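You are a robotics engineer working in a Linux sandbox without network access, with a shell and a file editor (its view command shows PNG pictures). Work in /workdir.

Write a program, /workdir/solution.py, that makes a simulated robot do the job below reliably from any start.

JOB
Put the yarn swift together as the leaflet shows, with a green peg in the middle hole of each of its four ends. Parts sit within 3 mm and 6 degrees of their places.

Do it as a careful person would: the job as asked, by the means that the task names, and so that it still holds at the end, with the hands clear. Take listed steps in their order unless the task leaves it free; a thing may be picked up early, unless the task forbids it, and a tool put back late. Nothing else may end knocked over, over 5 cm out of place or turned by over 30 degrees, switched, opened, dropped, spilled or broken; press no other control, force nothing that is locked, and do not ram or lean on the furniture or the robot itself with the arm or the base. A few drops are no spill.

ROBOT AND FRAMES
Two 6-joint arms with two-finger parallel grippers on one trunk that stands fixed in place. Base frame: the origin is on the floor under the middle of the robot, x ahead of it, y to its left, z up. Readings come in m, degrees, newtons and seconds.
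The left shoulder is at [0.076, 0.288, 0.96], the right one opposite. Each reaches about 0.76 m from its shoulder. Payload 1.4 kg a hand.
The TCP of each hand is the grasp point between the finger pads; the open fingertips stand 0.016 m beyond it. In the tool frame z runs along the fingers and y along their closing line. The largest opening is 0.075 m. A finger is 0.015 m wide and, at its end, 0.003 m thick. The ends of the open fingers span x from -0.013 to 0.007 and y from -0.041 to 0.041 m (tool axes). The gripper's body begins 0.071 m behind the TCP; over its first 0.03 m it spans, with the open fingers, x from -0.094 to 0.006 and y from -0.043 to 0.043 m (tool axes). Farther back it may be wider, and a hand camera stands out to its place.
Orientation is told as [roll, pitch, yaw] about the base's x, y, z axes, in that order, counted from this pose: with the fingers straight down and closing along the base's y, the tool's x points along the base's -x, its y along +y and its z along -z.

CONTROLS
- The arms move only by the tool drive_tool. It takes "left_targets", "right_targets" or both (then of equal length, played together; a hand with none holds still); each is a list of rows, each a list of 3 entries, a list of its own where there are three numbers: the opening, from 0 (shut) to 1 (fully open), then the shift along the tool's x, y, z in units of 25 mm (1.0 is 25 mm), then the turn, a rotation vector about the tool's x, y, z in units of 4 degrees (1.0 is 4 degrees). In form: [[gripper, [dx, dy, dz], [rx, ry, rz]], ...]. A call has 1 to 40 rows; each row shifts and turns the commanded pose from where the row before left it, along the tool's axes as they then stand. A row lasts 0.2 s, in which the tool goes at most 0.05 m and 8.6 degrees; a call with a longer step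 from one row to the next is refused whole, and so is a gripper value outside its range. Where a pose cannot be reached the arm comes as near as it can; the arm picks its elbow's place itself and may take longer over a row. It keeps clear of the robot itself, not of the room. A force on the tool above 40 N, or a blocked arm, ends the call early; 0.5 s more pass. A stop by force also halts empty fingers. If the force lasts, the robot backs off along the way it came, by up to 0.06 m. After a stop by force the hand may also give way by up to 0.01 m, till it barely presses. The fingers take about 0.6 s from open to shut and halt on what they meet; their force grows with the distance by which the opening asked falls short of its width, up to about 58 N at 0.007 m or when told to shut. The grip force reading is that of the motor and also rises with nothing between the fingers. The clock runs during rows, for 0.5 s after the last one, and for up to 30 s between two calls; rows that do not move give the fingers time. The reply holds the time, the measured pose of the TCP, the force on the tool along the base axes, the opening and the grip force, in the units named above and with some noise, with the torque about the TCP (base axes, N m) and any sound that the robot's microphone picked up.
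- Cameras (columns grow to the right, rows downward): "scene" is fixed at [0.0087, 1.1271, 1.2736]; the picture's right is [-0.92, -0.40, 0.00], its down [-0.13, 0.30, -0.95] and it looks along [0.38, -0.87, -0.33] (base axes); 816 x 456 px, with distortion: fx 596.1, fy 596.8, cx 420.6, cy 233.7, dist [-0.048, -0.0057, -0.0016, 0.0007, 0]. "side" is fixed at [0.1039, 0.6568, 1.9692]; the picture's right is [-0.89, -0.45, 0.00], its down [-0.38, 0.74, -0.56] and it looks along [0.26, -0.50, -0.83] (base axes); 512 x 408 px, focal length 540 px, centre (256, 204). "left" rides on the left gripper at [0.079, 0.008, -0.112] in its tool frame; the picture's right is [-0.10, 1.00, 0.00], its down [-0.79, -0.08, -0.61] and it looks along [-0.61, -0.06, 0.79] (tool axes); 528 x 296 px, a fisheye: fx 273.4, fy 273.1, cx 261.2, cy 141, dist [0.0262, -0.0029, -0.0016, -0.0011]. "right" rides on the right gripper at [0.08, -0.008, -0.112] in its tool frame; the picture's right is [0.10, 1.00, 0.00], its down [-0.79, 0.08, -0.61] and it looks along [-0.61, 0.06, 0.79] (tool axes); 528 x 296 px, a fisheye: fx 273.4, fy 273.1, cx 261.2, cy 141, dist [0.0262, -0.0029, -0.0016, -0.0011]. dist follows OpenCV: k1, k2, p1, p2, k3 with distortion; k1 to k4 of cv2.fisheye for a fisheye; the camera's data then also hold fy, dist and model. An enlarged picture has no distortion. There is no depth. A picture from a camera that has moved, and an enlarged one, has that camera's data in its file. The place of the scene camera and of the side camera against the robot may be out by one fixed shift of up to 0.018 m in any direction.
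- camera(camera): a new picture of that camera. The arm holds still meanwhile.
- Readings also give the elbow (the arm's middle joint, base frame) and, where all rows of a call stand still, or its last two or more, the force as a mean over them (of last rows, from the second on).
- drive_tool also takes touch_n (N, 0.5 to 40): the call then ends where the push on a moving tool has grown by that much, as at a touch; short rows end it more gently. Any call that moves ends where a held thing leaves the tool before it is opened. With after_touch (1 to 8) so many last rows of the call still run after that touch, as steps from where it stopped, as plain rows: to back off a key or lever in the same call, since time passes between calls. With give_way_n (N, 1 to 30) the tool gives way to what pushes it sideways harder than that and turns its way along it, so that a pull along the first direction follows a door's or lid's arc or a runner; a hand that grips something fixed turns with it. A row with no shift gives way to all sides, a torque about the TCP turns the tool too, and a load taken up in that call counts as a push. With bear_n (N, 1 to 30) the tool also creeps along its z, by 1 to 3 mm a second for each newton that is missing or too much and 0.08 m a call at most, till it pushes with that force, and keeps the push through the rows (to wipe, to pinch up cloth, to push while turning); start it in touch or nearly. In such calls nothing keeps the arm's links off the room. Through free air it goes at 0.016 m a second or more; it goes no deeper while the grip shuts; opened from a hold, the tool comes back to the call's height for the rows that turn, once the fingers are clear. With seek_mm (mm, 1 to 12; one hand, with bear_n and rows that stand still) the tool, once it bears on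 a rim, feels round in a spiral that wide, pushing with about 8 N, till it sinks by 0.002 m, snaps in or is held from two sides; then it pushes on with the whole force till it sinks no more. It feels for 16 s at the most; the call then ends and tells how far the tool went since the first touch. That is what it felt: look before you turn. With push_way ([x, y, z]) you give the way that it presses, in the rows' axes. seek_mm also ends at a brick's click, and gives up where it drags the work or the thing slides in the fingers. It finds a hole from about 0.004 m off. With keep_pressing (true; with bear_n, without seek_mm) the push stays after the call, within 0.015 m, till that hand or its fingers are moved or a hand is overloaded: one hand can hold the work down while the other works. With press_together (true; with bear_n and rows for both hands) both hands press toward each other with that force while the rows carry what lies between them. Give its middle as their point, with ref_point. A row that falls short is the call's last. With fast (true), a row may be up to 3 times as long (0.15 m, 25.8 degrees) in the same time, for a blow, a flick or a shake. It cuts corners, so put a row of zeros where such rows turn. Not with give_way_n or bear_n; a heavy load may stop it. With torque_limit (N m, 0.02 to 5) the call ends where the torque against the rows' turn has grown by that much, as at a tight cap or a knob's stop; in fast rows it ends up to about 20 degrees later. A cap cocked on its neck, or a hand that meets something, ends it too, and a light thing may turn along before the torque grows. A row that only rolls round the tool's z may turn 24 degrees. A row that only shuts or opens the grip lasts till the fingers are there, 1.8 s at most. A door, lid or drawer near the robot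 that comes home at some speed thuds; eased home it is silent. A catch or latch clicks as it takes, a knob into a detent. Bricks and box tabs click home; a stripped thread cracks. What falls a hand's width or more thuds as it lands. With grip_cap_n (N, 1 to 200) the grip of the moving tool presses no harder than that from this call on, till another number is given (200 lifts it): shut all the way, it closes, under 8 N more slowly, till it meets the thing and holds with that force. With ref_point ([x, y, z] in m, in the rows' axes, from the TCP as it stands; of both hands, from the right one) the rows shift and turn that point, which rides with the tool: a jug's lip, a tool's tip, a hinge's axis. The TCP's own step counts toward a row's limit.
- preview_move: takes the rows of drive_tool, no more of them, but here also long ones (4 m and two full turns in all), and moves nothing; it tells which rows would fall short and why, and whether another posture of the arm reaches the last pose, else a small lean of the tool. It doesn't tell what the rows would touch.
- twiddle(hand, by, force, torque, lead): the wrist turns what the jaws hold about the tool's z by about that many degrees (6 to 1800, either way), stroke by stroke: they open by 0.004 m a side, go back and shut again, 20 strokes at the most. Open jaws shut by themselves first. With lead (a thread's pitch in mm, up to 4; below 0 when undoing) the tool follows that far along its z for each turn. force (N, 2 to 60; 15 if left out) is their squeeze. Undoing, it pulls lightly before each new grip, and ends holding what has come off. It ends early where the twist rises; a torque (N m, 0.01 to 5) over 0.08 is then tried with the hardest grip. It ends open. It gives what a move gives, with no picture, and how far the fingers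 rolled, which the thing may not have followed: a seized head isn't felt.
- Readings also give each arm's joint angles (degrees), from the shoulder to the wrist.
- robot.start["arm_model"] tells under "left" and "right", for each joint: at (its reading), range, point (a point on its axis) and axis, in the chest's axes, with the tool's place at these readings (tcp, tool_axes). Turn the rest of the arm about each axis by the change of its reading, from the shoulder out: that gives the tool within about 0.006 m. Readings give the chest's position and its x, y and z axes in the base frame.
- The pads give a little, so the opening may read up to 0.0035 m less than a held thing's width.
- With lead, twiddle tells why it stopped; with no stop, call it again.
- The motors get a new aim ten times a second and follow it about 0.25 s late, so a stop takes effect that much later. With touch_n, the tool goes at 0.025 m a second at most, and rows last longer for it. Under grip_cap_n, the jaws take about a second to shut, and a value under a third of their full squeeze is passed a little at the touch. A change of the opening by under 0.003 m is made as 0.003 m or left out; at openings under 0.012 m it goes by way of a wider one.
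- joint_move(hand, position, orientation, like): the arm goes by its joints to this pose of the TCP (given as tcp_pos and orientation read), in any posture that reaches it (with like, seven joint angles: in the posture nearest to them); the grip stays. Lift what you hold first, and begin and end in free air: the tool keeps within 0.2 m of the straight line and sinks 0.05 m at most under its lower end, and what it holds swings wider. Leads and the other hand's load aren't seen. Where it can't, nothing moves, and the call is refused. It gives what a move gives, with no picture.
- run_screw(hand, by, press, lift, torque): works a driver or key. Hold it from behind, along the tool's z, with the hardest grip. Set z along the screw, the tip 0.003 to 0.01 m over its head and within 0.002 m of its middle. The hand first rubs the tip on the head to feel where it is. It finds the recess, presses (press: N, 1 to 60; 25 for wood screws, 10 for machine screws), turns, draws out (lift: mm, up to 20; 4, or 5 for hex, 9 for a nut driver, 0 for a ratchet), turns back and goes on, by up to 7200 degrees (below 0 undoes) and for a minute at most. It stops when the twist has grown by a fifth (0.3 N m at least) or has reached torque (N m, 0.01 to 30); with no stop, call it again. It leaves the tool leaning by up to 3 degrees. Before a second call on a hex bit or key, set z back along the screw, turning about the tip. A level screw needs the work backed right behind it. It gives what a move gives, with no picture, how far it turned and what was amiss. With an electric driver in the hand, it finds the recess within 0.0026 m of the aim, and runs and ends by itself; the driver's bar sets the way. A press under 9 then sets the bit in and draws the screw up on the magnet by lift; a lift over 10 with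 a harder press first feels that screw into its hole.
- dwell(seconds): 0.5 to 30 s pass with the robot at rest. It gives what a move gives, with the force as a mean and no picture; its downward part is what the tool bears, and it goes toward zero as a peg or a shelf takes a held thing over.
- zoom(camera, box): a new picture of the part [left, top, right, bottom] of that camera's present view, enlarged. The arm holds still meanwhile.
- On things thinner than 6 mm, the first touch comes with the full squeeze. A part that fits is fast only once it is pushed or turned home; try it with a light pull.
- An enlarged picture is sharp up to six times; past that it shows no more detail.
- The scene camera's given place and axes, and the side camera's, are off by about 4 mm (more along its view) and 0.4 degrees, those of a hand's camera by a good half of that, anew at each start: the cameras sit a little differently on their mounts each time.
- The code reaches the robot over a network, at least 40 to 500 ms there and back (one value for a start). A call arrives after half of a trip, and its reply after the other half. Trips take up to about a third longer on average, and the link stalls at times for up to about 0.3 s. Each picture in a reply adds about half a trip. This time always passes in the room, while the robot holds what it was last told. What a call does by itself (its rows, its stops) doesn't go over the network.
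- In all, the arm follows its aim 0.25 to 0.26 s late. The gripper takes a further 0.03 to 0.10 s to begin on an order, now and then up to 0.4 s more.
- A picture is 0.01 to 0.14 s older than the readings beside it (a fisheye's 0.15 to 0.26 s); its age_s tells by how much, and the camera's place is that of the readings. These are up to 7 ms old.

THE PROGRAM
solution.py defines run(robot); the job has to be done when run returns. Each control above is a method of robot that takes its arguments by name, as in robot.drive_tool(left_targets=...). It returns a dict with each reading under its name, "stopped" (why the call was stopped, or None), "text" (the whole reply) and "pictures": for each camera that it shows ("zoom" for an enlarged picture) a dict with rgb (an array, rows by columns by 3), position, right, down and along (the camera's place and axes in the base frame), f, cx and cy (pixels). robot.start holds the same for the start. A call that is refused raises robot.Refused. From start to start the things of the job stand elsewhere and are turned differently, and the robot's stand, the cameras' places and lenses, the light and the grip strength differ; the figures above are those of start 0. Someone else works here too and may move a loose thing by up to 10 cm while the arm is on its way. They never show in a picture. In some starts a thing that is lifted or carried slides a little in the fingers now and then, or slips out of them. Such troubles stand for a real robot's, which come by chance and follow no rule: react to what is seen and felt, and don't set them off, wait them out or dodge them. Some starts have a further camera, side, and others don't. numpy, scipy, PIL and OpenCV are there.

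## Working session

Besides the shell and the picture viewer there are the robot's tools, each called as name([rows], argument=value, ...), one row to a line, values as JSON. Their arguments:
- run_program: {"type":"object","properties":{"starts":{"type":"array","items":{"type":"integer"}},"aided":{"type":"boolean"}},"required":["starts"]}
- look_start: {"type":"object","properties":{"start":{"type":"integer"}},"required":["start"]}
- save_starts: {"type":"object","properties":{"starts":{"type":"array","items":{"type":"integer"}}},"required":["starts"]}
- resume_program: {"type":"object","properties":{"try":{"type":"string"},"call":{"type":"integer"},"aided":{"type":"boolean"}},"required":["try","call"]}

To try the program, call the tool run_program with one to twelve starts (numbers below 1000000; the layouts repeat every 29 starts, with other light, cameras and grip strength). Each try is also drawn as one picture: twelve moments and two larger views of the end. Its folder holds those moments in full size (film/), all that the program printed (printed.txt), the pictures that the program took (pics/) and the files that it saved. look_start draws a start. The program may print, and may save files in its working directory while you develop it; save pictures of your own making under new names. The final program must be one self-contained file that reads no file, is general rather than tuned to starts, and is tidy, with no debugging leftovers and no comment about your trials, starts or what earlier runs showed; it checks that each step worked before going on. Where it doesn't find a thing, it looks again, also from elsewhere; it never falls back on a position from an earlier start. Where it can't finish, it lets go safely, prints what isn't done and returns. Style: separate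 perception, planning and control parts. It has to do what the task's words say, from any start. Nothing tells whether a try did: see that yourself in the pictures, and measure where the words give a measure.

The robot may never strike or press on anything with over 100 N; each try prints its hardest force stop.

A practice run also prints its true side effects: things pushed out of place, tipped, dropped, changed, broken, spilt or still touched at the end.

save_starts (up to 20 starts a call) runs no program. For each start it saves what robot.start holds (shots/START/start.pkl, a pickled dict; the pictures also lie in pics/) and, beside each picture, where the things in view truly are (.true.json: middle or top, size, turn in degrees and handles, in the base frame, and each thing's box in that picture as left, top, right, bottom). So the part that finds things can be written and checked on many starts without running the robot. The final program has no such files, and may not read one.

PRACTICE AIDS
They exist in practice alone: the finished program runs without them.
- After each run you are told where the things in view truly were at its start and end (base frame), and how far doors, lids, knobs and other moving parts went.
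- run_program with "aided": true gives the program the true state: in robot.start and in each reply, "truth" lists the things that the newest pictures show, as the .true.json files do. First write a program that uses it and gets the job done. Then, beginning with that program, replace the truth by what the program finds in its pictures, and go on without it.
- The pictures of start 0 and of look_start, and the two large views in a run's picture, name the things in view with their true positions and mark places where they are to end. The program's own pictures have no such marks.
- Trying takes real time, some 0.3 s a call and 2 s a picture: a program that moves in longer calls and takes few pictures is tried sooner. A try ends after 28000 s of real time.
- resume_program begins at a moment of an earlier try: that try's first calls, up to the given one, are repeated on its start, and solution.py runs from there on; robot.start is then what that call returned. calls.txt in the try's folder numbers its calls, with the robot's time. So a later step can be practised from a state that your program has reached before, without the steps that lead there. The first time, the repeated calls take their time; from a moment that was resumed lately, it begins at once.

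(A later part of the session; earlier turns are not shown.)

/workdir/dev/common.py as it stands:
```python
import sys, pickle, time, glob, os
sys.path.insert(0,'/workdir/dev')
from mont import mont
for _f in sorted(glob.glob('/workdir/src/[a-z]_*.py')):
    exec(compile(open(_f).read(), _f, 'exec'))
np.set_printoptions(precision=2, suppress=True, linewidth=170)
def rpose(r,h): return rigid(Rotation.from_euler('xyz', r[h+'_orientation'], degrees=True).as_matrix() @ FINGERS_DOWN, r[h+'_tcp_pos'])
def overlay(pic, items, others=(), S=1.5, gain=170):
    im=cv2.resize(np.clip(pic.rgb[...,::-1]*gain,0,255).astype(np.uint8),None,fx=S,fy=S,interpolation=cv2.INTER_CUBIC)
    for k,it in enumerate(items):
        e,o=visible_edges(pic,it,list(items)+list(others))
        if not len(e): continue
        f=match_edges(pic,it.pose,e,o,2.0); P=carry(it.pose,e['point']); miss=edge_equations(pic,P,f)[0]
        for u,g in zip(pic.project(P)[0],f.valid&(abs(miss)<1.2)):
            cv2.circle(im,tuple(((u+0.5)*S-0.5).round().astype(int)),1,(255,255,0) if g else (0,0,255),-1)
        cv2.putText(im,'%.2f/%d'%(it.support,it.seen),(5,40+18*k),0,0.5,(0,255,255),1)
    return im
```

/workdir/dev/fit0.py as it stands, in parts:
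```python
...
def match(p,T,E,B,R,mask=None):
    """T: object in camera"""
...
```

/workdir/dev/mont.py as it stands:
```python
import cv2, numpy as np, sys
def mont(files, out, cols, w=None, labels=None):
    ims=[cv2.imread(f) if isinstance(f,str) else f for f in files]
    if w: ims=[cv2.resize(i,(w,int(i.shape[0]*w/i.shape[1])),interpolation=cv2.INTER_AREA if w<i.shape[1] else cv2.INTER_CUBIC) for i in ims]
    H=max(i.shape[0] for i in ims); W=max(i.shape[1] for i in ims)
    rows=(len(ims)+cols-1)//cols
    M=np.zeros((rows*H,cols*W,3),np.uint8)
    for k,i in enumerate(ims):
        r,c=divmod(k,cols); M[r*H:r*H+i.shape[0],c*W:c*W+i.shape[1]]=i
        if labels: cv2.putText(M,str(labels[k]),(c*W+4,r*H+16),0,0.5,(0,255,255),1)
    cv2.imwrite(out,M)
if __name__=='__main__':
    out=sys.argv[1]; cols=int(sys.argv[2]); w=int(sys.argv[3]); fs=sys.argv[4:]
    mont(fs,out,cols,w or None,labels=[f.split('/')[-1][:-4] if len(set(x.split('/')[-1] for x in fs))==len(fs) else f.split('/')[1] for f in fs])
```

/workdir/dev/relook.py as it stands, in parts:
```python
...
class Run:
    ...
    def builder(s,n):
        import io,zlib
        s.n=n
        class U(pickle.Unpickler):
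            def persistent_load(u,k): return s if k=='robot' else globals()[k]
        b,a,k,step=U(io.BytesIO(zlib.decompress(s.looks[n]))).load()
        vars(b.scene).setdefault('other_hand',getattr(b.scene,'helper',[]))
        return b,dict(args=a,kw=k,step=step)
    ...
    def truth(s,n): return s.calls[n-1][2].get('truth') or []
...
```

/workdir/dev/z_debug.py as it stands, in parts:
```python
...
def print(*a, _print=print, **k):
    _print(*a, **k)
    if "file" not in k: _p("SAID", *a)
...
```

```bash
cd /workdir; cat src/a_geometry.py
```

```text
"""Builds the yarn swift: base, cross foot, bearing disc, two arms, four pegs.

Every part is located by fitting its edge model to a hand camera's picture. The part in
the hand and the place where it belongs are measured in the same picture, so the arm's own
errors drop out. Lengths are in metres, angles in degrees unless a name says otherwise.
"""
import contextlib
import copy
import functools
import itertools
from dataclasses import dataclass, field, replace

import cv2
import numpy as np
from scipy.linalg import block_diag
from scipy.spatial.distance import cdist
from scipy.spatial.transform import Rotation

# ======================================================================================
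# Geometry
# ======================================================================================

UP = np.array([0.0, 0.0, 1.0])
FINGERS_DOWN = np.diag([-1.0, 1.0, -1.0])


def rigid(rotation=np.eye(3), position=(0.0, 0.0, 0.0)):
    pose = np.eye(4)
    pose[:3, :3], pose[:3, 3] = rotation, position
    return pose


def inverse(pose):
    return np.linalg.inv(pose)


def carry(pose, points):
    """The points, given in the pose's frame, in the frame that the pose is given in."""
    return np.asarray(points, float) @ pose[:3, :3].T + pose[:3, 3]


def shift(x=0.0, y=0.0, z=0.0):
    return rigid(position=(x, y, z))


def turn(axis, degrees):
    vector = np.zeros(3)
    vector["xyz".index(axis)] = np.radians(degrees)
    return rigid(cv2.Rodrigues(vector)[0])


def twist(vector):
    """The pose made of a shift (first three entries) and a rotation vector in radians."""
    return rigid(cv2.Rodrigues(np.asarray(vector[3:], float))[0], vector[:3])


def untwist(pose):
    return np.r_[pose[:3, 3], Rotation.from_matrix(pose[:3, :3]).as_rotvec()]


def swayed(pivot, vector):
    """The motion that shifts the pivot and turns about it, along the room's axes."""
    return shift(*pivot) @ twist(vector) @ shift(*-pivot)


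def sway_between(first, second):
    return np.r_[second[:3, 3] - first[:3, 3], untwist(second @ inverse(first))[3:]]


def level(x, y, z, yaw=0.0):
    return shift(x, y, z) @ turn("z", yaw)


def raised(pose, height):
    return shift(z=height) @ pose


def pointing(tilt):
    """A tool frame whose fingers lean from straight down toward +x by tilt."""
    return turn("y", -tilt) @ rigid(FINGERS_DOWN)


def yaw_of(pose):
    return np.degrees(np.arctan2(pose[1, 0], pose[0, 0]))


def lean_of(pose):
    """The angle between the pose's z axis and the vertical, either way up."""
    return np.degrees(np.arccos(min(1.0, abs(pose[2, 2]))))


def wrap(angle, period=360.0):
    return (angle + period / 2) % period - period / 2


def unit(vectors):
    vectors = np.asarray(vectors, float)
    return vectors / (np.linalg.norm(vectors, axis=-1, keepdims=True) + 1e-12)


def apart(first, second):
    """Distance and angle between two poses."""
    step = untwist(inverse(first) @ second)
    return np.linalg.norm(step[:3]), np.degrees(np.linalg.norm(step[3:]))


def spread(xy, z, lean, yaw):
    """Standard deviations of a pose, from millimetres and degrees."""
    return np.r_[np.r_[np.ones(2) * xy, z] / 1000, np.radians(np.r_[np.ones(2) * lean, yaw])]


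# ======================================================================================
# The robot
# ======================================================================================

ARM_ROOT = {"left": np.array([0.06, 0.3, 0.96]), "right": np.array([0.06, -0.3, 0.96])}
SHOULDER_OUT, UPPER_ARM, FOREARM, WRIST_DROP = 0.02, 0.264, (0.245, 0.06), 0.074
TCP_FROM_WRIST = np.array([-0.044, 0.0, -0.1662])
CAMERA_PLACE = np.array([0.079, 0.0, -0.112])   # in the tool frame
JOINT_RANGE = np.array([[-140, 140], [-48, 118], [16, 175], [-88, 88], [-88, 88], [-118, 118]])
JOINT_STIFFNESS = np.array([160, 160, 160, 30, 30, 30])     # newton metres a radian
JOINT_PLAY = np.array([0.08, 0.33, 0.13, 0.1, 0.12, 0.06])  # by which friction makes a joint trail its aim
FULL_OPENING = 0.075


def links(side, joints):
    """The poses of forearm, wrist and tool at these joint angles: swing, shoulder, elbow, pitch, roll, twist."""
    swing, shoulder, elbow, pitch, roll, spin = joints
    forearm = (level(*ARM_ROOT[side], swing) @ shift(SHOULDER_OUT) @ turn("y", shoulder)
               @ shift(z=UPPER_ARM) @ turn("y", elbow - 90))
    wrist = forearm @ shift(FOREARM[0], 0, FOREARM[1]) @ turn("y", pitch - 90) @ shift(z=-WRIST_DROP)
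    return forearm, wrist, wrist @ turn("x", roll) @ turn("z", spin) @ rigid(FINGERS_DOWN, TCP_FROM_WRIST)


def forward(side, joints):
    return links(side, joints)[-1]


def joints_of(side, poses):
    """Joint angles for one or many tool poses, and how far each is from a stretched arm."""
    hand = poses[..., :3, :3] @ FINGERS_DOWN
    wrist = poses[..., :3, 3] - hand @ TCP_FROM_WRIST - ARM_ROOT[side]
    swing = np.arctan2(wrist[..., 1], wrist[..., 0])
    c, s = np.cos(swing), np.sin(swing)
    outward = c[..., None] * hand[..., 0, :] + s[..., None] * hand[..., 1, :]
    across = c[..., None] * hand[..., 1, :] - s[..., None] * hand[..., 0, :]
    slope = np.arctan2(outward[..., 2], hand[..., 2, 2])
    roll = np.arcsin(np.clip(-across[..., 2], -1, 1))
    spin = np.arctan2(across[..., 0], across[..., 1])
    out = np.hypot(wrist[..., 0], wrist[..., 1]) - SHOULDER_OUT + WRIST_DROP * np.sin(slope)
    up = wrist[..., 2] + WRIST_DROP * np.cos(slope)
    span, forearm = np.hypot(out, up), np.hypot(*FOREARM)
    bend = np.arccos(np.clip((span**2 - UPPER_ARM**2 - forearm**2) / (2 * UPPER_ARM * forearm), -1, 1))
    shoulder = np.arctan2(out, up) - np.arctan2(forearm * np.sin(bend), UPPER_ARM + forearm * np.cos(bend))
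    elbow = bend + np.arctan2(FOREARM[1], FOREARM[0])
    joints = np.stack([swing, shoulder, elbow, np.pi + slope - shoulder - elbow, roll, spin], axis=-1)
    return np.degrees(joints), UPPER_ARM + forearm - span


# Balls that enclose the forearm, the wrist and the hand, in their frames: x, y, z and radius in millimetres.
ARM_BALLS = [[(0, 0, 60, 88), (90, 0, 65, 50), (165, 0, 68, 42), (250, 0, 60, 52)],
             [(0, 0, 14, 40), (73, 0, 9, 42)],
             [(-44, 0, -140, 40), (-70, 40, -85, 35), (-70, -40, -85, 35), (-5, 0, -15, 45), (75, 0, -115, 25)]]


def arm_balls(side, poses):
    """Centres and radii of balls that enclose an arm with its tool at each of these poses."""
    return np.concatenate([np.c_[carry(link, balls[:, :3]), balls[:, 3]]
                           for joints in joints_of(side, poses)[0]
                           for link, balls in zip(links(side, joints), (np.array(part) / 1000 for part in ARM_BALLS))])


def balls_gap(first, second):
    return (cdist(first[:, :3], second[:, :3]) - first[:, 3:] - second[:, 3]).min()


class ArmModel:
    """An arm's kinematics and its errors (degrees and millimetres), as far as its camera has revealed them.

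    Joint offsets and shifts of tool and base last; a small sway of the tool comes and goes with the posture.
    """
    OFFSETS, TOOL, BASE, SWAY = slice(0, 6), slice(6, 9), slice(9, 12), slice(12, 18)

    def __init__(self, side):
        self.side, self.errors = side, np.zeros(18)

    def _parts(self, errors):
        sway = twist(errors[self.SWAY] * spread(1, 1, 1, 1))
        return errors[self.OFFSETS], shift(*errors[self.TOOL] / 1000), sway[:3, :3], sway[:3, 3] + errors[self.BASE] / 1000

    def true_pose(self, read, change=0.0):
        offsets, tool, rotation, displacement = self._parts(self.errors + change)
        pose = forward(self.side, joints_of(self.side, read)[0] + offsets) @ tool
        return rigid(rotation @ pose[:3, :3], pose[:3, 3] + displacement)

    def read_joints(self, poses):
        offsets, tool, rotation, displacement = self._parts(self.errors)
        poses = np.array(poses)
        poses[..., :3, :3], poses[..., :3, 3] = rotation.T @ poses[..., :3, :3], poses[..., :3, 3] - displacement
        joints, slack = joints_of(self.side, poses @ inverse(tool))
        return joints - offsets, slack

    def read_pose(self, pose):
        return forward(self.side, self.read_joints(pose)[0])

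    def joint_errors(self, read):
        """By how much the true joint angles differ from their readings at this pose."""
        return joints_of(self.side, self.true_pose(read))[0] - joints_of(self.side, read)[0]

    def margin(self, poses):
        """The room left at each pose, true or as read: degrees to a joint's stop, or millimetres of stretch."""
        joints, slack = (np.array(both) for both in zip(self.read_joints(poses), joints_of(self.side, poses)))
        room = np.minimum(joints - JOINT_RANGE[:, 0], JOINT_RANGE[:, 1] - joints)
        return np.minimum(room.min(axis=-1), 1000 * slack).min(axis=0)

    def sensitivity(self, read):
        """How the tool's true pose changes with each of the errors."""
        pose, steps = self.true_pose(read), np.eye(len(self.errors))
        return np.array([sway_between(pose, self.true_pose(read, 0.01 * step)) / 0.01 for step in steps]).T


# A finger's cross-sections along the tool's z: (z, rear x, front x, thickness).
FINGER_SECTIONS = [(0.016, -0.013, 0.005, 0.003), (0.0, -0.022, 0.006, 0.007),
                   (-0.02, -0.036, 0.006, 0.014), (-0.058, -0.08, 0.006, 0.029),
                   (-0.075, -0.094, 0.006, 0.029)]
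PALM = ((-0.094, -0.048, -0.2), (0.006, 0.048, -0.064))


def corners(low, high):
    return np.array(list(itertools.product(*zip(low, high))), float)


def gripper_hulls(opening):
    """Convex pieces of the gripper in the tool frame, each as its corner points."""
    hulls = [corners(*PALM)]
    for sign in (-1, 1):
        rings = [[(x, sign * (opening / 2 + y), z) for x in (rear, front) for y in (0, thick)]
                 for z, rear, front, thick in FINGER_SECTIONS]
        hulls += [np.array(a + b) for a, b in zip(rings, rings[1:])]
    return hulls


def gripper_points(opening):
    """Points on the fingers, and on the palm, wrist and camera, in the tool frame."""
    z, rear, front, thick = np.array(FINGER_SECTIONS[::-1]).T
    fingers = [(x, sign * (opening / 2 + y), height)
               for height in np.arange(0.016, -0.07, -0.006) for sign in (-1, 1)
               for x in np.linspace(np.interp(height, z, rear), np.interp(height, z, front), 5)
               for y in (0, np.interp(height, z, thick))]
    palm = itertools.product(np.linspace(-0.094, 0.006, 7), np.linspace(-0.048, 0.048, 7),
                             np.linspace(-0.27, -0.064, 10))
    camera = itertools.product(np.linspace(0.02, 0.096, 6), (-0.022, 0, 0.022), (-0.128, -0.112, -0.096))
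    return np.array(fingers), np.array(list(palm) + list(camera))


# ======================================================================================
# The parts
# ======================================================================================

TABLE = 0.74
BAR_WIDTH, BAR_HEIGHT, NOTCH_WIDTH, NOTCH_BEVEL = 0.034, 0.018, 0.0346, 0.0015
FOOT_LENGTH, ARM_LENGTH = 0.24, 0.32
BORE_RADIUS, HOLE_RADIUS, HOLE_OFFSETS = 0.0053, 0.005, (0.07, 0.105, 0.14)
PIN_RADIUS, PIN_TOP, PIN_BEVEL = 0.005, 0.051, 0.002
DISC_RADIUS, DISC_HEIGHT, DISC_BEVEL = 0.024, 0.012, 0.001
PEG_RADIUS, PEG_LENGTH, TENON_RADIUS, TENON_LENGTH = 0.0079, 0.085, 0.0048, 0.017
BOARD_SIZE, RAIL_TOP, SOCKET_TOP = (0.33, 0.25, 0.006), 0.014, 0.024

WOOD, DARK, GREEN, SHADED, WHITE, SLATE, STEEL = range(7)
EDGE = np.dtype([("point", float, 3), ("tangent", float, 3), ("face", float, 3),
                 ("other_face", float, 3), ("colour", int), ("hole", bool), ("kind", int)])


def edge_samples(points, tangents, face, other_face, colour, hole=False):
    """Points along an edge between two faces; edges between like faces are of one kind."""
    samples = np.zeros(len(points), EDGE)
    for name, value in zip(EDGE.names, (points, tangents, face, other_face, colour, hole)):
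        samples[name] = value
    samples["kind"] = hash((colour, *np.round(np.r_[samples["face"][0], samples["other_face"][0]], 2)))
    return samples


def straight_edge(start, end, face, other_face, colour, spacing=0.002):
    start, run = np.asarray(start, float), np.subtract(end, start)
    count = max(1, round(np.linalg.norm(run) / spacing))
    shares = (np.arange(count)[:, None] + 0.5) / count
    return edge_samples(start + shares * run, unit(run), face, other_face, colour)


def round_edge(centre, radius, face, other_face, colour, hole=False):
    """A circle about z; each of its two faces is given as (radial, axial) normal."""
    count = int(np.clip(radius / (0.00015 if colour in (GREEN, SHADED) else 0.00025), 20, 72))
    angles = (np.arange(count) + 0.5) * 2 * np.pi / count
    radial = np.c_[np.cos(angles), np.sin(angles), 0 * angles]
    normals = [unit(out * radial + up * UP) for out, up in (face, other_face)]
    return edge_samples(centre + radius * radial, np.cross(UP, radial), *normals, colour, hole)


def hole_rims(x, radius, bottom, top, colour):
    return [round_edge((x, 0, z), radius, (0, way), (-1, 0), colour, hole=True)
            for z, way in ((bottom, -1), (top, 1))]


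@dataclass(eq=False)
class Shape:
    """Sharp edges, and the solids (boxes, and cylinders about z) that a part is made of."""
    colour: int
    edges: np.ndarray
    boxes: list = field(default_factory=list)        # (low corner, high corner)
    cylinders: list = field(default_factory=list)    # (radius, bottom, top, colour)

    def bounds(self):
        return self.edges["point"].min(axis=0), self.edges["point"].max(axis=0)

    def outline(self, eye):
        """The edges, with the lines at which the cylinders curve out of sight."""
        pieces, distance = [self.edges], np.hypot(eye[0], eye[1])
        toward = unit([eye[0], eye[1], 0.0])
        for (radius, bottom, top, colour), sign in itertools.product(self.cylinders, (-1, 1)):
            if distance > radius:
                share = radius / distance
                out = share * toward + sign * np.sqrt(1 - share**2) * np.cross(UP, toward)
                pieces.append(straight_edge(radius * out + bottom * UP, radius * out + top * UP,
                                            unit(out + 0.2 * toward), unit(out - 0.2 * toward),
                                            colour, spacing=0.001))
        return np.concatenate(pieces)

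    def distance(self, points):
        """How far each point is from the part; below zero inside it."""
        gaps = [np.maximum(low - points, points - high) for low, high in self.boxes]
        gaps += [np.c_[np.hypot(points[:, 0], points[:, 1]) - radius,
                       np.maximum(bottom - points[:, 2], points[:, 2] - top)]
                 for radius, bottom, top, _ in self.cylinders]
        return np.min([np.linalg.norm(np.maximum(gap, 0), axis=1) + np.minimum(gap.max(axis=1), 0)
                       for gap in gaps], axis=0)

    def hides(self, points, eye):
        """Whether the sight line from each point to the eye passes through the part."""
        rays = eye - points
        rays[abs(rays) < 1e-9] = 1e-9
        hidden = np.zeros(len(points), bool)
        for low, high in self.boxes:
            a, b = (low - points) / rays, (high - points) / rays
            enter, leave = np.minimum(a, b).max(axis=1), np.maximum(a, b).min(axis=1)
            hidden |= (leave > np.maximum(enter, 0)) & (enter < 1)
        for radius, bottom, top, _ in self.cylinders:
            square = (rays[:, :2]**2).sum(axis=1)
            middle = -(points[:, :2] * rays[:, :2]).sum(axis=1) / square
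            half = middle**2 - ((points[:, :2]**2).sum(axis=1) - radius**2) / square
            root = np.sqrt(np.maximum(half, 0))
            a, b = (bottom - points[:, 2]) / rays[:, 2], (top - points[:, 2]) / rays[:, 2]
            enter = np.maximum(middle - root, np.minimum(a, b))
            leave = np.minimum(middle + root, np.maximum(a, b))
            hidden |= (half > 0) & (leave > np.maximum(enter, 0)) & (enter < 1)
        return hidden


def bar_shape(length, colour, notch_up, holes=(), pin=False):
    """A bar along x with a half-lap notch; the origin is the middle of the notch's floor."""
    w, h, n, b = BAR_WIDTH / 2, BAR_HEIGHT / 2, NOTCH_WIDTH / 2, NOTCH_BEVEL
    way, end = (1 if notch_up else -1), length / 2
    half = [(end, -h), (end, h), (n + b, h), (n, h - b), (n, 0)]
    profile = np.array([(x, 0, way * z) for x, z in half + [(-x, z) for x, z in half[::-1]]])
    runs = np.roll(profile, -1, axis=0) - profile
    normals = way * unit(np.cross((0, 1, 0), runs))
    edges, side = [], np.array([0, w, 0])
    for i, (point, run, normal) in enumerate(zip(profile, runs, normals)):
        edges += [straight_edge(point + s * side, point + run + s * side, normal, (0, s, 0), colour)
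                  for s in (-1, 1)]
        if point[2] != 0:
            edges.append(straight_edge(point - side, point + side, normals[i - 1], normal, colour))
    for x in holes:
        edges += hole_rims(x, HOLE_RADIUS, -h, h, colour) + hole_rims(-x, HOLE_RADIUS, -h, h, colour)
    cylinders = []
    if pin:
        cylinders = [(PIN_RADIUS, 0.0, PIN_TOP - PIN_BEVEL, STEEL)]
        edges += [round_edge((0, 0, PIN_TOP - PIN_BEVEL), PIN_RADIUS, (1, 1), (1, 0), STEEL),
                  round_edge((0, 0, PIN_TOP), PIN_RADIUS - PIN_BEVEL, (0, 1), (1, 1), STEEL)]
    else:
        edges += hole_rims(0.0, BORE_RADIUS, *sorted((0.0, -way * h)), colour)
    blocks = [(-end, end, -h, 0), (n + b, end, 0, h), (-end, -n - b, 0, h),
              (n, n + b, 0, h - b), (-n - b, -n, 0, h - b)]
    boxes = [(np.array([x0, -w, min(way * z0, way * z1)]), np.array([x1, w, max(way * z0, way * z1)]))
             for x0, x1, z0, z1 in blocks]
    return Shape(colour, np.concatenate(edges), boxes, cylinders)


def disc_shape():
    """The bearing disc about z; the origin is its middle."""
    h, b, edges = DISC_HEIGHT / 2, DISC_BEVEL, []
    for way in (-1, 1):
        edges += [round_edge((0, 0, way * h), DISC_RADIUS - b, (0, way), (1, way), WHITE),
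                  round_edge((0, 0, way * (h - b)), DISC_RADIUS, (1, way), (1, 0), WHITE),
                  round_edge((0, 0, way * (h - b)), BORE_RADIUS, (0, way), (-1, 0), WHITE, hole=True)]
    return Shape(WHITE, np.concatenate(edges), cylinders=[(DISC_RADIUS, b - h, h - b, WHITE)])


def peg_shape(tenon):
    """A peg along z; the origin is the middle of its shoulder, with the tenon below."""
    b, tip, top = 0.001, 0.0015, SHADED if tenon else GREEN     # a peg in the hand has its top in the shade
    edges = [round_edge((0, 0, PEG_LENGTH), PEG_RADIUS - b, (0, 1), (1, 1), top),
             round_edge((0, 0, PEG_LENGTH - b), PEG_RADIUS, (1, 1), (1, 0), top),
             round_edge((0, 0, 0), PEG_RADIUS, (0, -1), (1, 0), GREEN)]
    cylinders = [(PEG_RADIUS, 0.0, PEG_LENGTH - b, GREEN)]
    if tenon:
        edges += [round_edge((0, 0, tip - TENON_LENGTH), TENON_RADIUS, (1, -1), (1, 0), WOOD),
                  round_edge((0, 0, -TENON_LENGTH), TENON_RADIUS - tip, (0, -1), (1, -1), WOOD)]
        cylinders.append((TENON_RADIUS, tip - TENON_LENGTH, 0.0, WOOD))
    return Shape(GREEN, np.concatenate(edges), cylinders=cylinders)


def board_shape():
    """The slate-coloured top of a parts board; the origin is its middle."""
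    x, y = BOARD_SIZE[0] / 2, BOARD_SIZE[1] / 2
    ring = np.array([(x, y, 0), (-x, y, 0), (-x, -y, 0), (x, -y, 0)])
    edges = [straight_edge(a, b, UP, unit(0.1 * unit(a + b) - UP), SLATE, spacing=0.005)
             for a, b in zip(ring, np.roll(ring, -1, axis=0))]
    return Shape(SLATE, np.concatenate(edges), [(np.array([-x, -y, -BOARD_SIZE[2]]), np.array([x, y, -0.001]))])


BASE = bar_shape(FOOT_LENGTH, DARK, True, pin=True)
FOOT = bar_shape(FOOT_LENGTH, DARK, False)
LOWER_ARM = bar_shape(ARM_LENGTH, WOOD, True, HOLE_OFFSETS)
UPPER_ARM_BAR = bar_shape(ARM_LENGTH, WOOD, False, HOLE_OFFSETS)
DISC, BOARD = disc_shape(), board_shape()
PEG, SEATED_PEG = peg_shape(tenon=True), peg_shape(tenon=False)
LYING = turn("y", 90)   # lays a peg on its side, with its top toward +x
SOCKET = Shape(SLATE, SEATED_PEG.edges, cylinders=[(0.01, BOARD_SIZE[2] - SOCKET_TOP, 0.0, SLATE)])
HAND = Shape(SLATE, SEATED_PEG.edges, [np.array(box) for box in (
    PALM, ((0.0, -0.022, -0.128), (0.096, 0.022, -0.096)), ((-0.04, -0.02, -0.064), (0.006, 0.02, 0.016)))])
PEGS_SWEEP = Shape(GREEN, SEATED_PEG.edges, cylinders=[(HOLE_OFFSETS[1] + PEG_RADIUS, 0.0, PEG_LENGTH, GREEN)])
```

```bash
cd /workdir; awk '/#205 /,/#262 /' runs/049_start65/trace.txt | cut -c1-170 | head -120
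```

```text
(no output)
```

```bash
cd /workdir/dev; cat relook.py; python3 relook.py s65 223 251
```

```text
"""relook.py RUN call[:fit] ... : repeats these looks with the present source from the recorded state; overlays them"""
from common import *
def folder_of(a): return a if os.path.isdir(a) else sorted(glob.glob(f'/workdir/runs/*_start{a}'))[-1]
class Run:
    def __init__(s,folder):
        s.folder=folder; D=pickle.load(open(folder+'/rec.pkl','rb')); s.start,s.calls,s.looks=D['start'],D['calls'],D['looks']
        files=sorted(glob.glob(folder+'/pics/*_zoom.png'),key=lambda f:int(os.path.basename(f).split('_')[0]))
        s.files=dict(zip([n+1 for n,c in enumerate(s.calls) if c[0]=='zoom'][::-1],files[::-1]))
    def zoom(s,**k):
        r=dict(s.calls[s.n-1][2]); r['pictures']={'zoom':dict(r['pictures']['zoom'],rgb=cv2.imread(s.files[s.n])[...,::-1])}; return r
    def builder(s,n):
        import io,zlib
        s.n=n
        class U(pickle.Unpickler):
            def persistent_load(u,k): return s if k=='robot' else globals()[k]
        b,a,k,step=U(io.BytesIO(zlib.decompress(s.looks[n]))).load()
        vars(b.scene).setdefault('other_hand',getattr(b.scene,'helper',[]))
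        return b,dict(args=a,kw=k,step=step)
    def look(s,n,**over):
        """(builder, seen, fits, picture)"""
        b,L=s.builder(n); G=fit.__globals__; inner=G['fit']; fits=[]; pics=[]
        def spy(picture,items,others=()):
            r=inner(picture,items,others); fits.append((picture,items,others,r)); return r
        G['fit']=spy; take=b.hand.picture; b.hand.picture=lambda *a:(pics.append(take(*a)),pics[0])[1]
        try: seen=b.look(*L['args'],**{**L['kw'],**over})
        finally: G['fit']=inner
        return b,seen,fits,pics[0].moved(b.hand.pose@inverse(pics[0].tool))
    def truth(s,n): return s.calls[n-1][2].get('truth') or []
if __name__=='__main__':
    ims=[]; R=None
    for a in sys.argv[1:]:
        if a.startswith('s') or a.startswith('runs'): R=Run(folder_of(a[1:] if a[0]=='s' else a)); continue
        n=int(a.split(':')[0]); b,seen,fits,q=R.look(n)
        print(n,sorted(seen),len(fits),' | '.join(' '.join('%.2f/%d'%(i.support,i.seen) for i in f[3][1]) for f in fits[-6:]))
        if ':' in a:
            p,items,others,(q,res)=fits[int(a.split(':')[1])]; im=overlay(q,res,others,S=1)
        else: im=overlay(q,[b.scene.things[k] for k in seen],[v for k,v in b.scene.things.items() if k not in seen and v.shape is not BOARD],S=1)
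        cv2.putText(im,a,(5,18),0,0.6,(0,255,0),2); ims.append(im)
    mont(ims,'/workdir/dev/m1.png',min(3,len(ims)))
223 ['base', 'cross foot', 'first peg', 'lower arm', 'upper arm'] 5 0.26/64 | 0.79/84 | 0.28/77 | 0.76/83 0.88/115 0.92/87 0.97/278 0.98/277 1.00/8 | 0.76/83 0.88/115 0.92/88 0.97/279 0.98/277
251 ['base', 'cross foot', 'first peg', 'lower arm', 'upper arm'] 5 0.82/69 | 0.77/76 | 0.65/84 | 0.69/83 1.00/61 1.00/45 0.99/195 1.00/119 0.00/0 | 0.69/83 1.00/61 1.00/45 0.99/195 1.00/119
```

View /workdir/dev/m1.png

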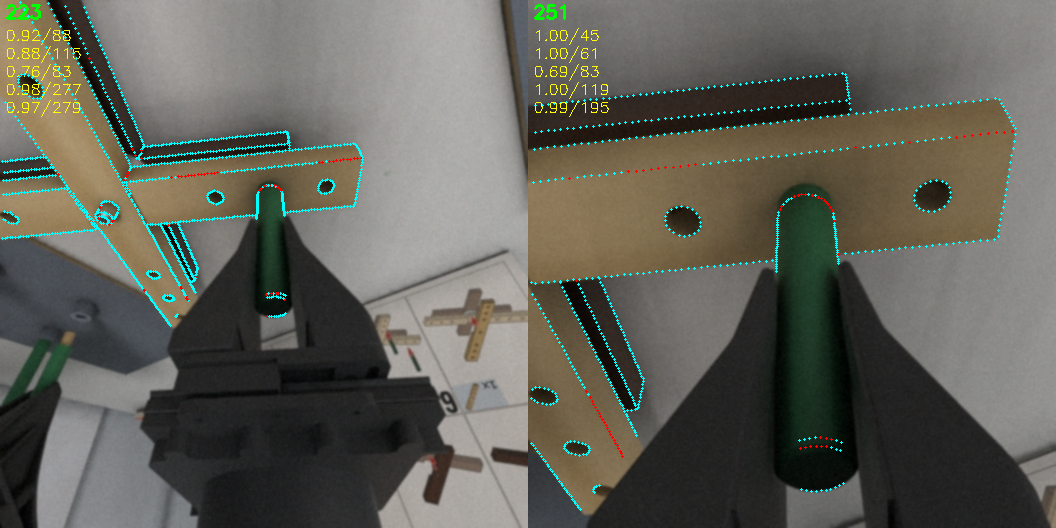

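```bash
cd /workdir; n=$(grep -n "#223 " runs/049_start65/trace.txt | head -1 | cut -d: -f1); sed -n "$((n-22)),$((n+75))p" runs/049_start65/trace.txt | cut -c1-170
```

```text
   > let_go
     jaw 40 -> 39.9
  #204 r p197 lo98 W[-1 3] h-0.7 m[2.2 0.2] l0.8 t0.0
STEP third peg #204 seat [0.244 0.048 0.788] yaw 151 errors [-0.1 -0.3 -0.0 0.7 -0.7 -1.0][2 4 -2] [0.3 0.1 0.4 -4.5 -1.3 -3.1][-18 -1 -0]
TAKE third peg #204 t=322.9 right tilt 42 x0 spins 345 255 cost 8 at [0.412 -0.202 0.764]
     jaw 40 -> 39.9
  #207 r p299 p398 up98 W[-4 2] grasp[-0.5 0.9 106.1][0.4 -0.2 0.3]
     nudge err[1.2 0.2 -0.6] lag[0.3 1.2 -0.9] F[0 -0 1] w39.9
  #209 r p299 p399 up98 W[-4 2] grasp[1.0 -0.2 61.7][-0.2 0.2 -0.0]
     nudge err[-0.3 0.8 -0.6] lag[-0.8 0.9 -0.2] F[0 0 1] w39.9
  #211 r p299 p399 up97 W[-4 2] grasp[0.1 -0.0 -0.9][-0.1 0.2 -0.1]
     jaw 0 -> 15.0
  #214 r p299 p399 up99 W[-4 2] h14.1 m[229.9 -192.9] l1.3 t0.0 above13.2
   > steady left tilt 10 spin 270
TAKE first peg #214 t=339.8 left tilt 10 x0 spins 270 270 cost 0 at [0.386 0.088 0.788]
     jaw 40 -> 40.3
  #217 l p188 ba88 ft85 lo97 up97 W[-3 3]
     nudge err[-1.6 -1.5 -0.6] lag[-1.4 -2.3 0.6] F[0 0 0] w40.3
  #219 l p191 ba92 ft91 lo97 up93 W[-3 2]
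     nudge err[-0.6 0.5 0.7] lag[0.6 -1.2 1.5] F[-0 -0 0] w40.3
  #221 l p196 ba97 ft98 lo99 up92 W[-2 3]
     jaw 0 -> 14.7
  #223 l p176 ba88 ft92 lo97 up98 W[-3 3] h1.2 m[3.1 -0.2] l3.6 t0.0 above0.4 hand[4.6 0.4 1.5][0.2 -3.4 -0.2]
     nudge err[-1.2 -0.2 1.3] lag[0.5 0.5 0.1] F[-1 0 0] w15.0
  #226 r p399 ba90 lo98 up96 W[-3 2] h37.7 m[0.5 1.5] l1.2 t0.0 above39.1
   > plug_in
  #227 r p399 ba99 lo99 W[-1 2] h38.8 m[-0.8 1.5] l0.7 t0.0 above38.8
  #228 r p399 ba88 lo96 up99 W[-3 2] h37.6 m[0.6 1.5] l1.1 t0.0 above38.6
     nudge err[-0.2 -0.2 -1.6] lag[1.4 0.7 -0.7] F[-0 -1 1] w15.0
  #230 r p398 ba99 lo96 up99 W[-3 1] h19.7 m[-0.5 -0.3] l1.0 t0.0 above20.6
     nudge err[0.3 -0.0 2.3] lag[1.0 1.4 1.6] F[0 0 1] w15.0
  #232 r p399 ba99 lo94 up99 W[-3 2] h17.0 m[-0.1 -1.7] l0.3 t0.0 above17.0
     nudge err[0.2 1.5 0.1] lag[0.2 1.6 -0.4] F[0 -0 -1] w15.0
  #234 r p399 ba95 lo96 up99 W[-3 2] h17.9 m[1.7 -0.6] l0.7 t0.0 above18.7
     nudge err[-0.2 -0.1 0.9] lag[-0.6 0.1 -0.2] F[-0 0 0] w15.0
  #236 r p398 ba99 lo95 up99 W[-3 2] h19.0 m[0.1 -0.1] l0.7 t0.0 above19.6
     nudge err[-0.5 -0.2 -0.1] lag[-0.7 0.4 -0.8] F[-1 -0 1] w15.0
  #238 r p398 ba99 lo94 up99 W[-2 2] h15.9 m[-0.9 0.5] l0.5 t0.0 above15.6
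     nudge err[-0.9 0.2 -0.8] lag[-0.7 0.9 -0.4] F[-1 -1 -0] w15.0
  #240 r p398 lo96 up99 W[-2 2] h13.0 m[-0.2 -0.0] l0.3 t0.0 above13.7
     nudge err[-0.8 -0.8 0.6] lag[0.1 0.8 0.6] F[0 1 -0] w15.0
  #242 r p398 lo96 up99 W[-4 2] h10.0 m[-0.5 -0.2] l0.6 t0.0 above10.7
     nudge err[-0.1 -0.3 1.2] lag[0.8 1.9 0.6] F[-0 -1 0] w15.0
  #244 r p398 lo94 up99 W[-2 2] h8.0 m[-0.5 0.1] l0.4 t0.0 above8.8
     nudge err[-0.1 0.1 -0.7] lag[0.4 2.4 -0.5] F[0 -0 0] w15.0
  #246 r p399 lo98 up99 W[-3 2] h3.9 m[-0.3 -0.1] l0.5 t0.0 above4.7
     nudge err[-0.5 0.3 -0.3] lag[0.3 2.4 0.4] F[-0 -0 1] w15.0
  #248 r p388 lo95 up99 W[-3 2] h0.3 m[-0.5 -0.3] l0.5 t0.0 above1.0
   > let_go
     jaw 40 -> 39.9
   > plug_in
  #251 l p169 ba99 ft99 lo99 up99 W[-3 2] h1.4 m[3.8 -0.4] l4.0 t0.0 above0.6 hand[4.9 -0.2 2.0][-0.1 -3.7 -0.2]
     nudge err[1.6 -0.9 0.9] lag[2.4 -2.3 2.5] F[-3 2 -0] w14.7
  #253 l p195 ba93 ft99 lo99 up99 W[-2 2] h1.0 m[-0.6 -0.1] l2.2 t0.0 above0.5
   > let_go
     jaw 40 -> 39.5
  #257 r 
  #260 r 
  #261 r p199 ba79 ft96 lo95 up87 W[0 -3] spin30.8 SWIFT[0.325 0.041]y67
  #263 r ba78 ft95 lo91 up97 W[-1 -3] spin30.8
  #265 r p197 ba71 ft58 lo99 up61 W[1 -0] spin30.9
   > lose third peg [221.0 30.0 788.0]
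   > search third peg
  #268 l p198 ba86 ft91 lo92 up83 W[-0 1] spin30.0
      
  #270 l p199 ba90 lo97 W[-1 1] spin29.9
      
  #272 l p194 ba88 ft96 lo99 up95 W[-0 2] spin30.3
      
   > survey
  #275 r p299 p492 ba70 ft99 lo97 up99 W[-3 -0] spin30.6
      
  #278 l p171 ba79 ft95 lo98 up95 W[-3 2] spin29.9
      
  #281 r p197 p287 ba85 ft90 lo94 up97 p382 W[-2 1] grasp[-238.0 -196.1 -183.6][15.1 -105.4 -18.9] spin30.7
      p3[0.244 0.124 0.749]y-127l87.4
TAKE third peg #281 t=472.7 left tilt 58 x-15 spins 0 0 cost 126 at [0.244 0.124 0.749]
     jaw 36 -> 35.7
  #285 l p184 ba70 ft97 lo94 up96 p392 W[-3 1] grasp[-63.1 -0.1 1.4][-2.1 0.1 0.0] spin30.3
   !! 286 stopped in row 7 (left hand): the force on the tool passed its limit at 40 N (the readings are from after the stop); the commanded pose is now the measured one
SAID Trying again: the left hand was stopped (stopped in row 7 (left hand): the force on the tool passed its limit at 40 N (the readings are from after the stop); the com
   > recover
TAKE third peg #287 t=493.0 left tilt 58 x-15 spins 0 0 cost 123 at [0.244 0.124 0.749]
     jaw 36 -> 35.7
  #290 l ba73 W[-3 1] spin30.3
   > lose third peg [243.7 124.0 749.5]
SAID Trying again: the third peg is not where it was.
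   > recover
   > search third peg
  #294 l ba57 ft77 W[-3 1] spin30.3
      
  #296 l  spin30.3
      
  #298 l ba72 p399 W[-2 2] grasp[-164.5 152.6 125.5][25.8 28.7 -81.1] spin30.3
      p3[0.396 0.108 0.788]y-0l1.7
TAKE third peg #298 t=529.6 right tilt 28 x0 spins 45 210 cost 5 at [0.396 0.108 0.788]
     jaw 40 -> 39.9
  #302 r ba94 p391 W[-1 3] grasp[-0.5 -2.6 100.9][-2.9 0.8 -0.5] spin30.3
```

```bash
cd /workdir/dev; cat t68.py; cat rat.py; cat common.py | head -60
```

```text
"""t68.py RUN... : what happens at each release of a peg (worker / helper)"""
from relook import *
import re
for f in sorted(sum([glob.glob(f'/workdir/runs/{a}_start*') for a in sys.argv[1:]],[])):
    try: R=Run(f)
    except Exception: continue
    def state(n):
        T=R.truth(n); b=[t for t in T if t['name'].endswith('base')]
        if not b: return None
        o=np.array(b[0]['centre'])
        arms=[t for t in T if t['name'].endswith('swift arm')]
        pegs=[t for t in T if 'yarn peg' in t['name'] and np.linalg.norm((t['centre']-o)[:2])<0.13 and 0.81<t['centre'][2]<0.84]
        return o,arms,pegs
    order={'left':1,'right':1}; out=[]
    for n,(name,kw,r) in enumerate(R.calls,1):
        if name!='drive_tool': continue
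        side='left' if 'left_targets' in kw else 'right'; o=kw[side+'_targets'][0][0]
        if order[side]==0 and o>0:
            s=state(n-1); tcp=np.array(r[side+'_tcp_pos'])
            if s and s[2]:
                near=min(s[2],key=lambda t:np.linalg.norm((t['centre']-tcp)[:2]))
                if np.linalg.norm((near['centre']-tcp)[:2])<0.04:
                    other='left' if side=='right' else 'right'
                    e=state(min(n+1,len(R.calls)))
                    dy=[abs(wrap(min(e[2],key=lambda u:np.linalg.norm(np.subtract(u['centre'],t['centre'])))['yaw']-t['yaw'])) for t in s[2]] if e and e[2] else [99]
                    out.append('#%d %s%s n%d z[%s] own%.1f t[%s] dy%d'%(n,side[0],'+' if order[other]==0 else '',len(s[2]),' '.join('%.0f'%(t['centre'][2]*1000-822) for t in s[2]),near['centre'][2]*1000-822,' '.join('%.0f'%min(a['tilt'],180-a['tilt']) for a in s[1]),max(dy)))
        order[side]=o
    print(f[-11:]); print('   '+'\n   '.join(out))
"""rat.py START from to : compact view of the swift's true state per call, beside the trace"""
from relook import *
import re
R=Run(folder_of(sys.argv[1])); tr={}
pend=[]
for line in open(R.folder+'/trace.txt'):
    m=re.match(r'  #(\d+) ',line)
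    if m:
        h=re.search(r' h-?\d.*',line); tr[int(m[1])]=(' '.join(pend),h[0][:60] if h else ''); pend=[]
    elif re.match(r' +(>|stir|press|jaw)|STEP|TAKE|SAID',line): pend.append(' '.join(line.split()[:3]).replace('> ',''))
for n in range(int(sys.argv[2]),min(int(sys.argv[3]),len(R.calls))+1):
    c=R.calls[n-1]; T=R.truth(n)
    b=[t for t in T if t['name'].endswith('base')]
    if not b: continue
    b=b[0]; o=np.array(b['centre'])
    arms=[t for t in T if t['name'].endswith('swift arm')]
    pegs=[t for t in T if 'yarn peg' in t['name'] and np.linalg.norm((t['centre']-o)[:2])<0.2]
    pegs.sort(key=lambda t:np.arctan2(*(t['centre']-o)[1::-1]))
    F=c[2].get('left_force') if 'left_targets' in c[1] else c[2].get('right_force') if 'right_targets' in c[1] else None
    print(n,c[0][0],'%6s'%(c[2].get('time_s') or ''),'b%d,%d'%tuple(np.round(o[:2]*1000)),' '.join('a%d/%d/%d'%(round(t['centre'][2]*1000)-779,t['yaw'],min(t['tilt'],180-t['tilt'])) for t in arms),
       ' '.join('p%d/%d/%d'%(round(t['centre'][2]*1000)-822,t['yaw'],t['tilt']) for t in pegs), *tr.get(n,''))
import sys, pickle, time, glob, os
sys.path.insert(0,'/workdir/dev')
from mont import mont
for _f in sorted(glob.glob('/workdir/src/[a-z]_*.py')):
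    exec(compile(open(_f).read(), _f, 'exec'))
np.set_printoptions(precision=2, suppress=True, linewidth=170)
def rpose(r,h): return rigid(Rotation.from_euler('xyz', r[h+'_orientation'], degrees=True).as_matrix() @ FINGERS_DOWN, r[h+'_tcp_pos'])
def overlay(pic, items, others=(), S=1.5, gain=170):
    im=cv2.resize(np.clip(pic.rgb[...,::-1]*gain,0,255).astype(np.uint8),None,fx=S,fy=S,interpolation=cv2.INTER_CUBIC)
    for k,it in enumerate(items):
        e,o=visible_edges(pic,it,list(items)+list(others))
        if not len(e): continue
        f=match_edges(pic,it.pose,e,o,2.0); P=carry(it.pose,e['point']); miss=edge_equations(pic,P,f)[0]
        for u,g in zip(pic.project(P)[0],f.valid&(abs(miss)<1.2)):
            cv2.circle(im,tuple(((u+0.5)*S-0.5).round().astype(int)),1,(255,255,0) if g else (0,0,255),-1)
        cv2.putText(im,'%.2f/%d'%(it.support,it.seen),(5,40+18*k),0,0.5,(0,255,255),1)
    return im
```

```bash
cd /workdir/dev; cat > t71.py <<'EOF'
"""t71.py RUN... : helper's looks while it holds a handle: measured arm tilt vs. truth"""
from relook import *
for f in sorted(sum([glob.glob(f'/workdir/runs/{a}_start*') for a in sys.argv[1:]],[])):
    try: R=Run(f)
    except Exception: continue
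    print(f[-11:])
    lines=open(f+'/trace.txt').read().split('\n')
    import re
    ns=[]; mode=None
    for i,l in enumerate(lines):
        if l.startswith('   > let_go') and i+2<len(lines) and lines[i+2].startswith('   > plug_in'): mode='h'; ns.append([]); skip=i; continue
        if mode=='h' and l.startswith('   > let_go'): mode=None
        m=re.match(r'  #(\d+) ',l)
        if mode=='h' and m: ns[-1].append((int(m[1]),l))
    for grp in ns:
        for n,l in grp:
            nx=[k for k in R.looks if k>n]
            if not nx: continue
            b,_=R.builder(min(nx))   # state before the next look = state after this one
            th=b.scene.things
            T=[t for t in R.truth(n) if t['name'].endswith('swift arm')]
            def pr(name):
                z=th[name].pose; return '%s pitch%5.1f roll%5.1f'%(name[:2],np.degrees(np.arcsin(z[2,0])),np.degrees(np.arcsin(z[2,1])))
            print('   ',l[:95].ljust(95),'|',pr('lower arm'),pr('upper arm'),'| true',[round(min(t['tilt'],180-t['tilt']),1) for t in T])
        print()
EOF
python3 t71.py 049 2>&1 | cut -c1-200 | head -150
```

```text
049_start60
      #256 l p499 ft99 lo99 up99 ba90 W[0 1] h0.4 m[-0.3 -0.3] l0.3 t0.0 above-0.2 spin1.0          | lo pitch  0.0 roll -0.2 up pitch -0.4 roll  0.2 | true [0, 0]

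      #304 l p499 ft99 up99 W[-0 0] h0.2 m[-0.3 0.0] l0.8 t0.0 above-1.2                            | lo pitch  0.0 roll  0.0 up pitch -0.8 roll  0.1 | true [0, 1]
      #306 l p499 ft99 up99 W[-1 -0] h1.5 m[0.0 0.1] l0.4 t0.0 above1.4                             | lo pitch  0.0 roll  0.0 up pitch -0.1 roll  0.2 | true [0, 0]

      #364 l p199 p499 ft96 lo99 up99 W[-1 -0] h0.3 m[-0.3 0.0] l0.9 t0.0 above0.3                  | lo pitch -0.0 roll  0.0 up pitch -0.3 roll -0.0 | true [0, 0]

049_start65
      #251 l p169 ba99 ft99 lo99 up99 W[-3 2] h1.4 m[3.8 -0.4] l4.0 t0.0 above0.6 hand[4.9 -0.2 2.0 | lo pitch -0.5 roll  0.2 up pitch -0.1 roll -0.1 | true [0, 0]
      #253 l p195 ba93 ft99 lo99 up99 W[-2 2] h1.0 m[-0.6 -0.1] l2.2 t0.0 above0.5                  | lo pitch -0.4 roll  1.7 up pitch  1.0 roll  0.1 | true [2, 1]

      #607 l ba90 ft92 lo87 up57 p355 W[-2 2] h1.2 m[6.6 -0.6] l6.0 t0.0 above1.3 hand[4.5 -0.4 -2. | lo pitch -0.4 roll -0.2 up pitch  0.1 roll -0.2 | true [0, 0]

049_start76
      #250 l p399 ba65 ft99 W[4 -0] h-0.1 m[0.2 -0.0] l0.9 t0.0 above-0.1                           | lo pitch  0.0 roll  0.0 up pitch  0.0 roll  0.0 | true [0, 0]
      #251 l p399 ba93 ft99 W[4 -0] h-0.1 m[0.5 -0.1] l1.0 t0.0 above-0.1                           | lo pitch  0.0 roll  0.0 up pitch  0.0 roll  0.0 | true [0, 0]

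      #307 l p399 ft99 lo99 up94 W[3 0] h0.3 m[-0.4 0.1] l0.2 t0.0 above0.2                         | lo pitch  0.1 roll -0.1 up pitch  0.1 roll -0.2 | true [0, 0]

      #355 l p297 ft99 up99 W[4 0] h0.6 m[-0.2 0.3] l0.2 t0.0 above1.0                              | lo pitch  0.0 roll  0.0 up pitch  0.2 roll  0.2 | true [0, 0]

049_start87
049_start88
      #254 l ba92 p399 lo99 W[2 -1] h0.1 m[-0.3 0.0] l0.5 t0.0 above-0.2                            | lo pitch  0.1 roll -0.0 up pitch  0.0 roll  0.0 | true [0, 0]

      #310 l ba91 p399 ft99 lo99 up95 W[2 -2] h0.3 m[-0.5 0.0] l0.5 t0.0 above0.2 spin-1.1          | lo pitch  0.1 roll  0.1 up pitch  0.1 roll -0.2 | true [0, 0]

      #360 l p299 up99 W[3 -3] h-0.0 m[0.6 -0.1] l0.2 t0.0 above-0.1 spin-1.7                       | lo pitch  0.0 roll  0.0 up pitch -0.1 roll  0.1 | true [0, 0]
      #362 l p299 up99 W[3 -2] h2.2 m[-0.3 -0.3] l0.2 t0.0 above2.4 spin-1.2                        | lo pitch  0.0 roll  0.0 up pitch  0.0 roll  0.0 | true [0, 0]
      #364 l p294 up99 W[3 -2] h0.8 m[-0.5 -0.2] l0.2 t0.0 above0.9                                 | lo pitch  0.0 roll  0.0 up pitch  0.0 roll  0.0 | true [0, 0]

049_start89
      #296 l p391 ft99 lo95 ba98 up99 W[1 1] h0.2 m[1.0 0.1] l0.7 t0.0 above-0.9                    | lo pitch  0.2 roll -0.1 up pitch -0.7 roll  0.1 | true [0, 1]
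      #298 l p392 ft99 lo99 ba98 up99 W[0 0] h1.7 m[-0.2 -0.0] l0.3 t0.0 above1.8                   | lo pitch  0.2 roll -0.1 up pitch  0.1 roll  0.1 | true [0, 0]

      #352 l p399 ft99 up99 W[0 1] h0.0 m[0.1 0.2] l0.4 t0.0 above0.0                               | lo pitch  0.0 roll  0.0 up pitch -0.0 roll  0.3 | true [0, 0]

      #408 l p297 p399 ft96 lo99 ba88 up94 W[-0 2] h-0.2 m[0.3 0.1] l0.1 t0.0 above-0.4             | lo pitch  0.1 roll -0.1 up pitch -0.1 roll -0.0 | true [0, 0]

049_start90
      #298 l p397 W[3 0] h-1.0 m[-1.5 1.2] l1.1 t0.0 above-1.0                                      | lo pitch  0.0 roll  0.0 up pitch  0.3 roll  0.2 | true [0, 0]
      #299 l p397 W[3 -1] h-1.0 m[-1.8 1.5] l1.4 t0.0 above-1.0                                     | lo pitch  0.0 roll  0.0 up pitch  0.3 roll  0.2 | true [0, 0]

      #359 l p382 ba97 lo94 up83 W[2 -1] h1.0 m[-1.2 0.4] l1.6 t0.0 above0.5                        | lo pitch  0.3 roll -0.1 up pitch  0.0 roll -0.3 | true [0, 0]

      #453 l up99 W[2 -0] spin-1.2                                                                  | lo pitch  0.0 roll  0.0 up pitch -0.1 roll  0.1 | true [0, 0]
      #454 l ba68 ft96 lo92 up96 W[2 -1]                                                            | lo pitch  0.2 roll  0.1 up pitch -0.1 roll  0.0 | true [0, 0]

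049_start91
      #305 l p399 ft95 lo99 up98 ba99 W[2 -0] h-0.0 m[0.5 -0.4] l0.3 t0.0 above-0.0                 | lo pitch -0.1 roll -0.1 up pitch -0.1 roll -0.2 | true [0, 0]

      #358 l p297 ba98 W[2 0] h-0.2 m[-1.7 -0.5] l0.3 t0.0 above-0.2                                | lo pitch  0.0 roll  0.0 up pitch  0.0 roll  0.0 | true [0, 0]
      #359 l p299 ft99 ba99 W[2 0] h-0.2 m[-0.6 0.0] l0.5 t0.0 above-0.2                            | lo pitch  0.0 roll  0.0 up pitch  0.0 roll  0.0 | true [0, 0]

      #403 l p398 ft94 up96 ba98 W[1 -0] h0.0 m[-0.2 -0.2] l0.7 t0.0 above-0.4                      | lo pitch  0.0 roll  0.0 up pitch -0.3 roll -0.1 | true [0, 0]

049_start92
049_start93
      #272 l p399 ft99 ba68 W[2 2] h0.2 m[-0.1 1.2] l0.3 t0.0 above0.2                              | lo pitch  0.0 roll  0.0 up pitch  0.0 roll  0.0 | true [0, 0]
      #273 l p399 ft95 ba95 W[2 2] h0.1 m[-0.2 1.5] l0.2 t0.0 above0.1                              | lo pitch  0.0 roll  0.0 up pitch  0.0 roll  0.0 | true [0, 0]

      #329 l p494 ft99 up99 W[2 2] h-0.1 m[0.6 0.1] l0.8 t0.0 above0.2                              | lo pitch  0.0 roll  0.0 up pitch  0.2 roll  0.3 | true [0, 0]

      #379 l p399 ft97 lo99 up91 ba67 W[1 2] h0.0 m[0.2 0.0] l0.0 t0.0 above-0.5                    | lo pitch  0.3 roll -0.0 up pitch  0.1 roll -0.2 | true [0, 0]

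049_start94
      #249 l p399 ba62 ft99 lo99 up99 W[4 -1] h0.3 m[-0.3 0.2] l1.5 t0.0 above-0.8                  | lo pitch -0.6 roll  0.1 up pitch  0.0 roll  0.4 | true [0, 0]
      #251 l p399 ba65 ft99 lo99 up99 W[4 -1] h0.7 m[-0.1 0.1] l0.5 t0.0 above0.4                   | lo pitch -0.1 roll  0.1 up pitch -0.0 roll  0.3 | true [0, 0]

      #305 l p299 ba99 ft95 lo93 up99 W[4 -1] h-0.7 m[1.6 -0.6] l0.4 t0.0 above-0.8                 | lo pitch -0.1 roll -0.0 up pitch -0.1 roll  0.3 | true [0, 0]

      #353 l p393 ba99 lo99 W[4 -2] h0.2 m[0.0 -0.0] l0.5 t0.0 above-0.1                            | lo pitch -0.2 roll  0.2 up pitch  0.0 roll  0.0 | true [0, 0]

049_start95
      #231 l ba88 p299 ft99 W[-1 2] h0.1 m[-0.9 -1.4] l0.3 t0.0 above0.1 spin-1.1                   | lo pitch  0.0 roll  0.0 up pitch  0.0 roll  0.0 | true [0, 0]
      #232 l ba94 p298 ft97 W[-1 2] h-0.2 m[-0.3 -1.2] l0.1 t0.0 above-0.2 spin-1.1                 | lo pitch  0.0 roll  0.0 up pitch  0.0 roll  0.0 | true [0, 0]

      #282 l p295 p399 ft94 lo97 up99 W[-1 2] h-0.1 m[0.7 -0.5] l0.7 t0.0 above-0.4                 | lo pitch  0.2 roll  0.2 up pitch -0.1 roll -0.0 | true [0, 0]

      #338 l p399 ft99 up99 W[-1 3] h0.3 m[-0.2 0.2] l0.6 t0.0 above0.3 spin-1.3                    | lo pitch  0.0 roll  0.0 up pitch  0.0 roll  0.2 | true [0, 0]
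```

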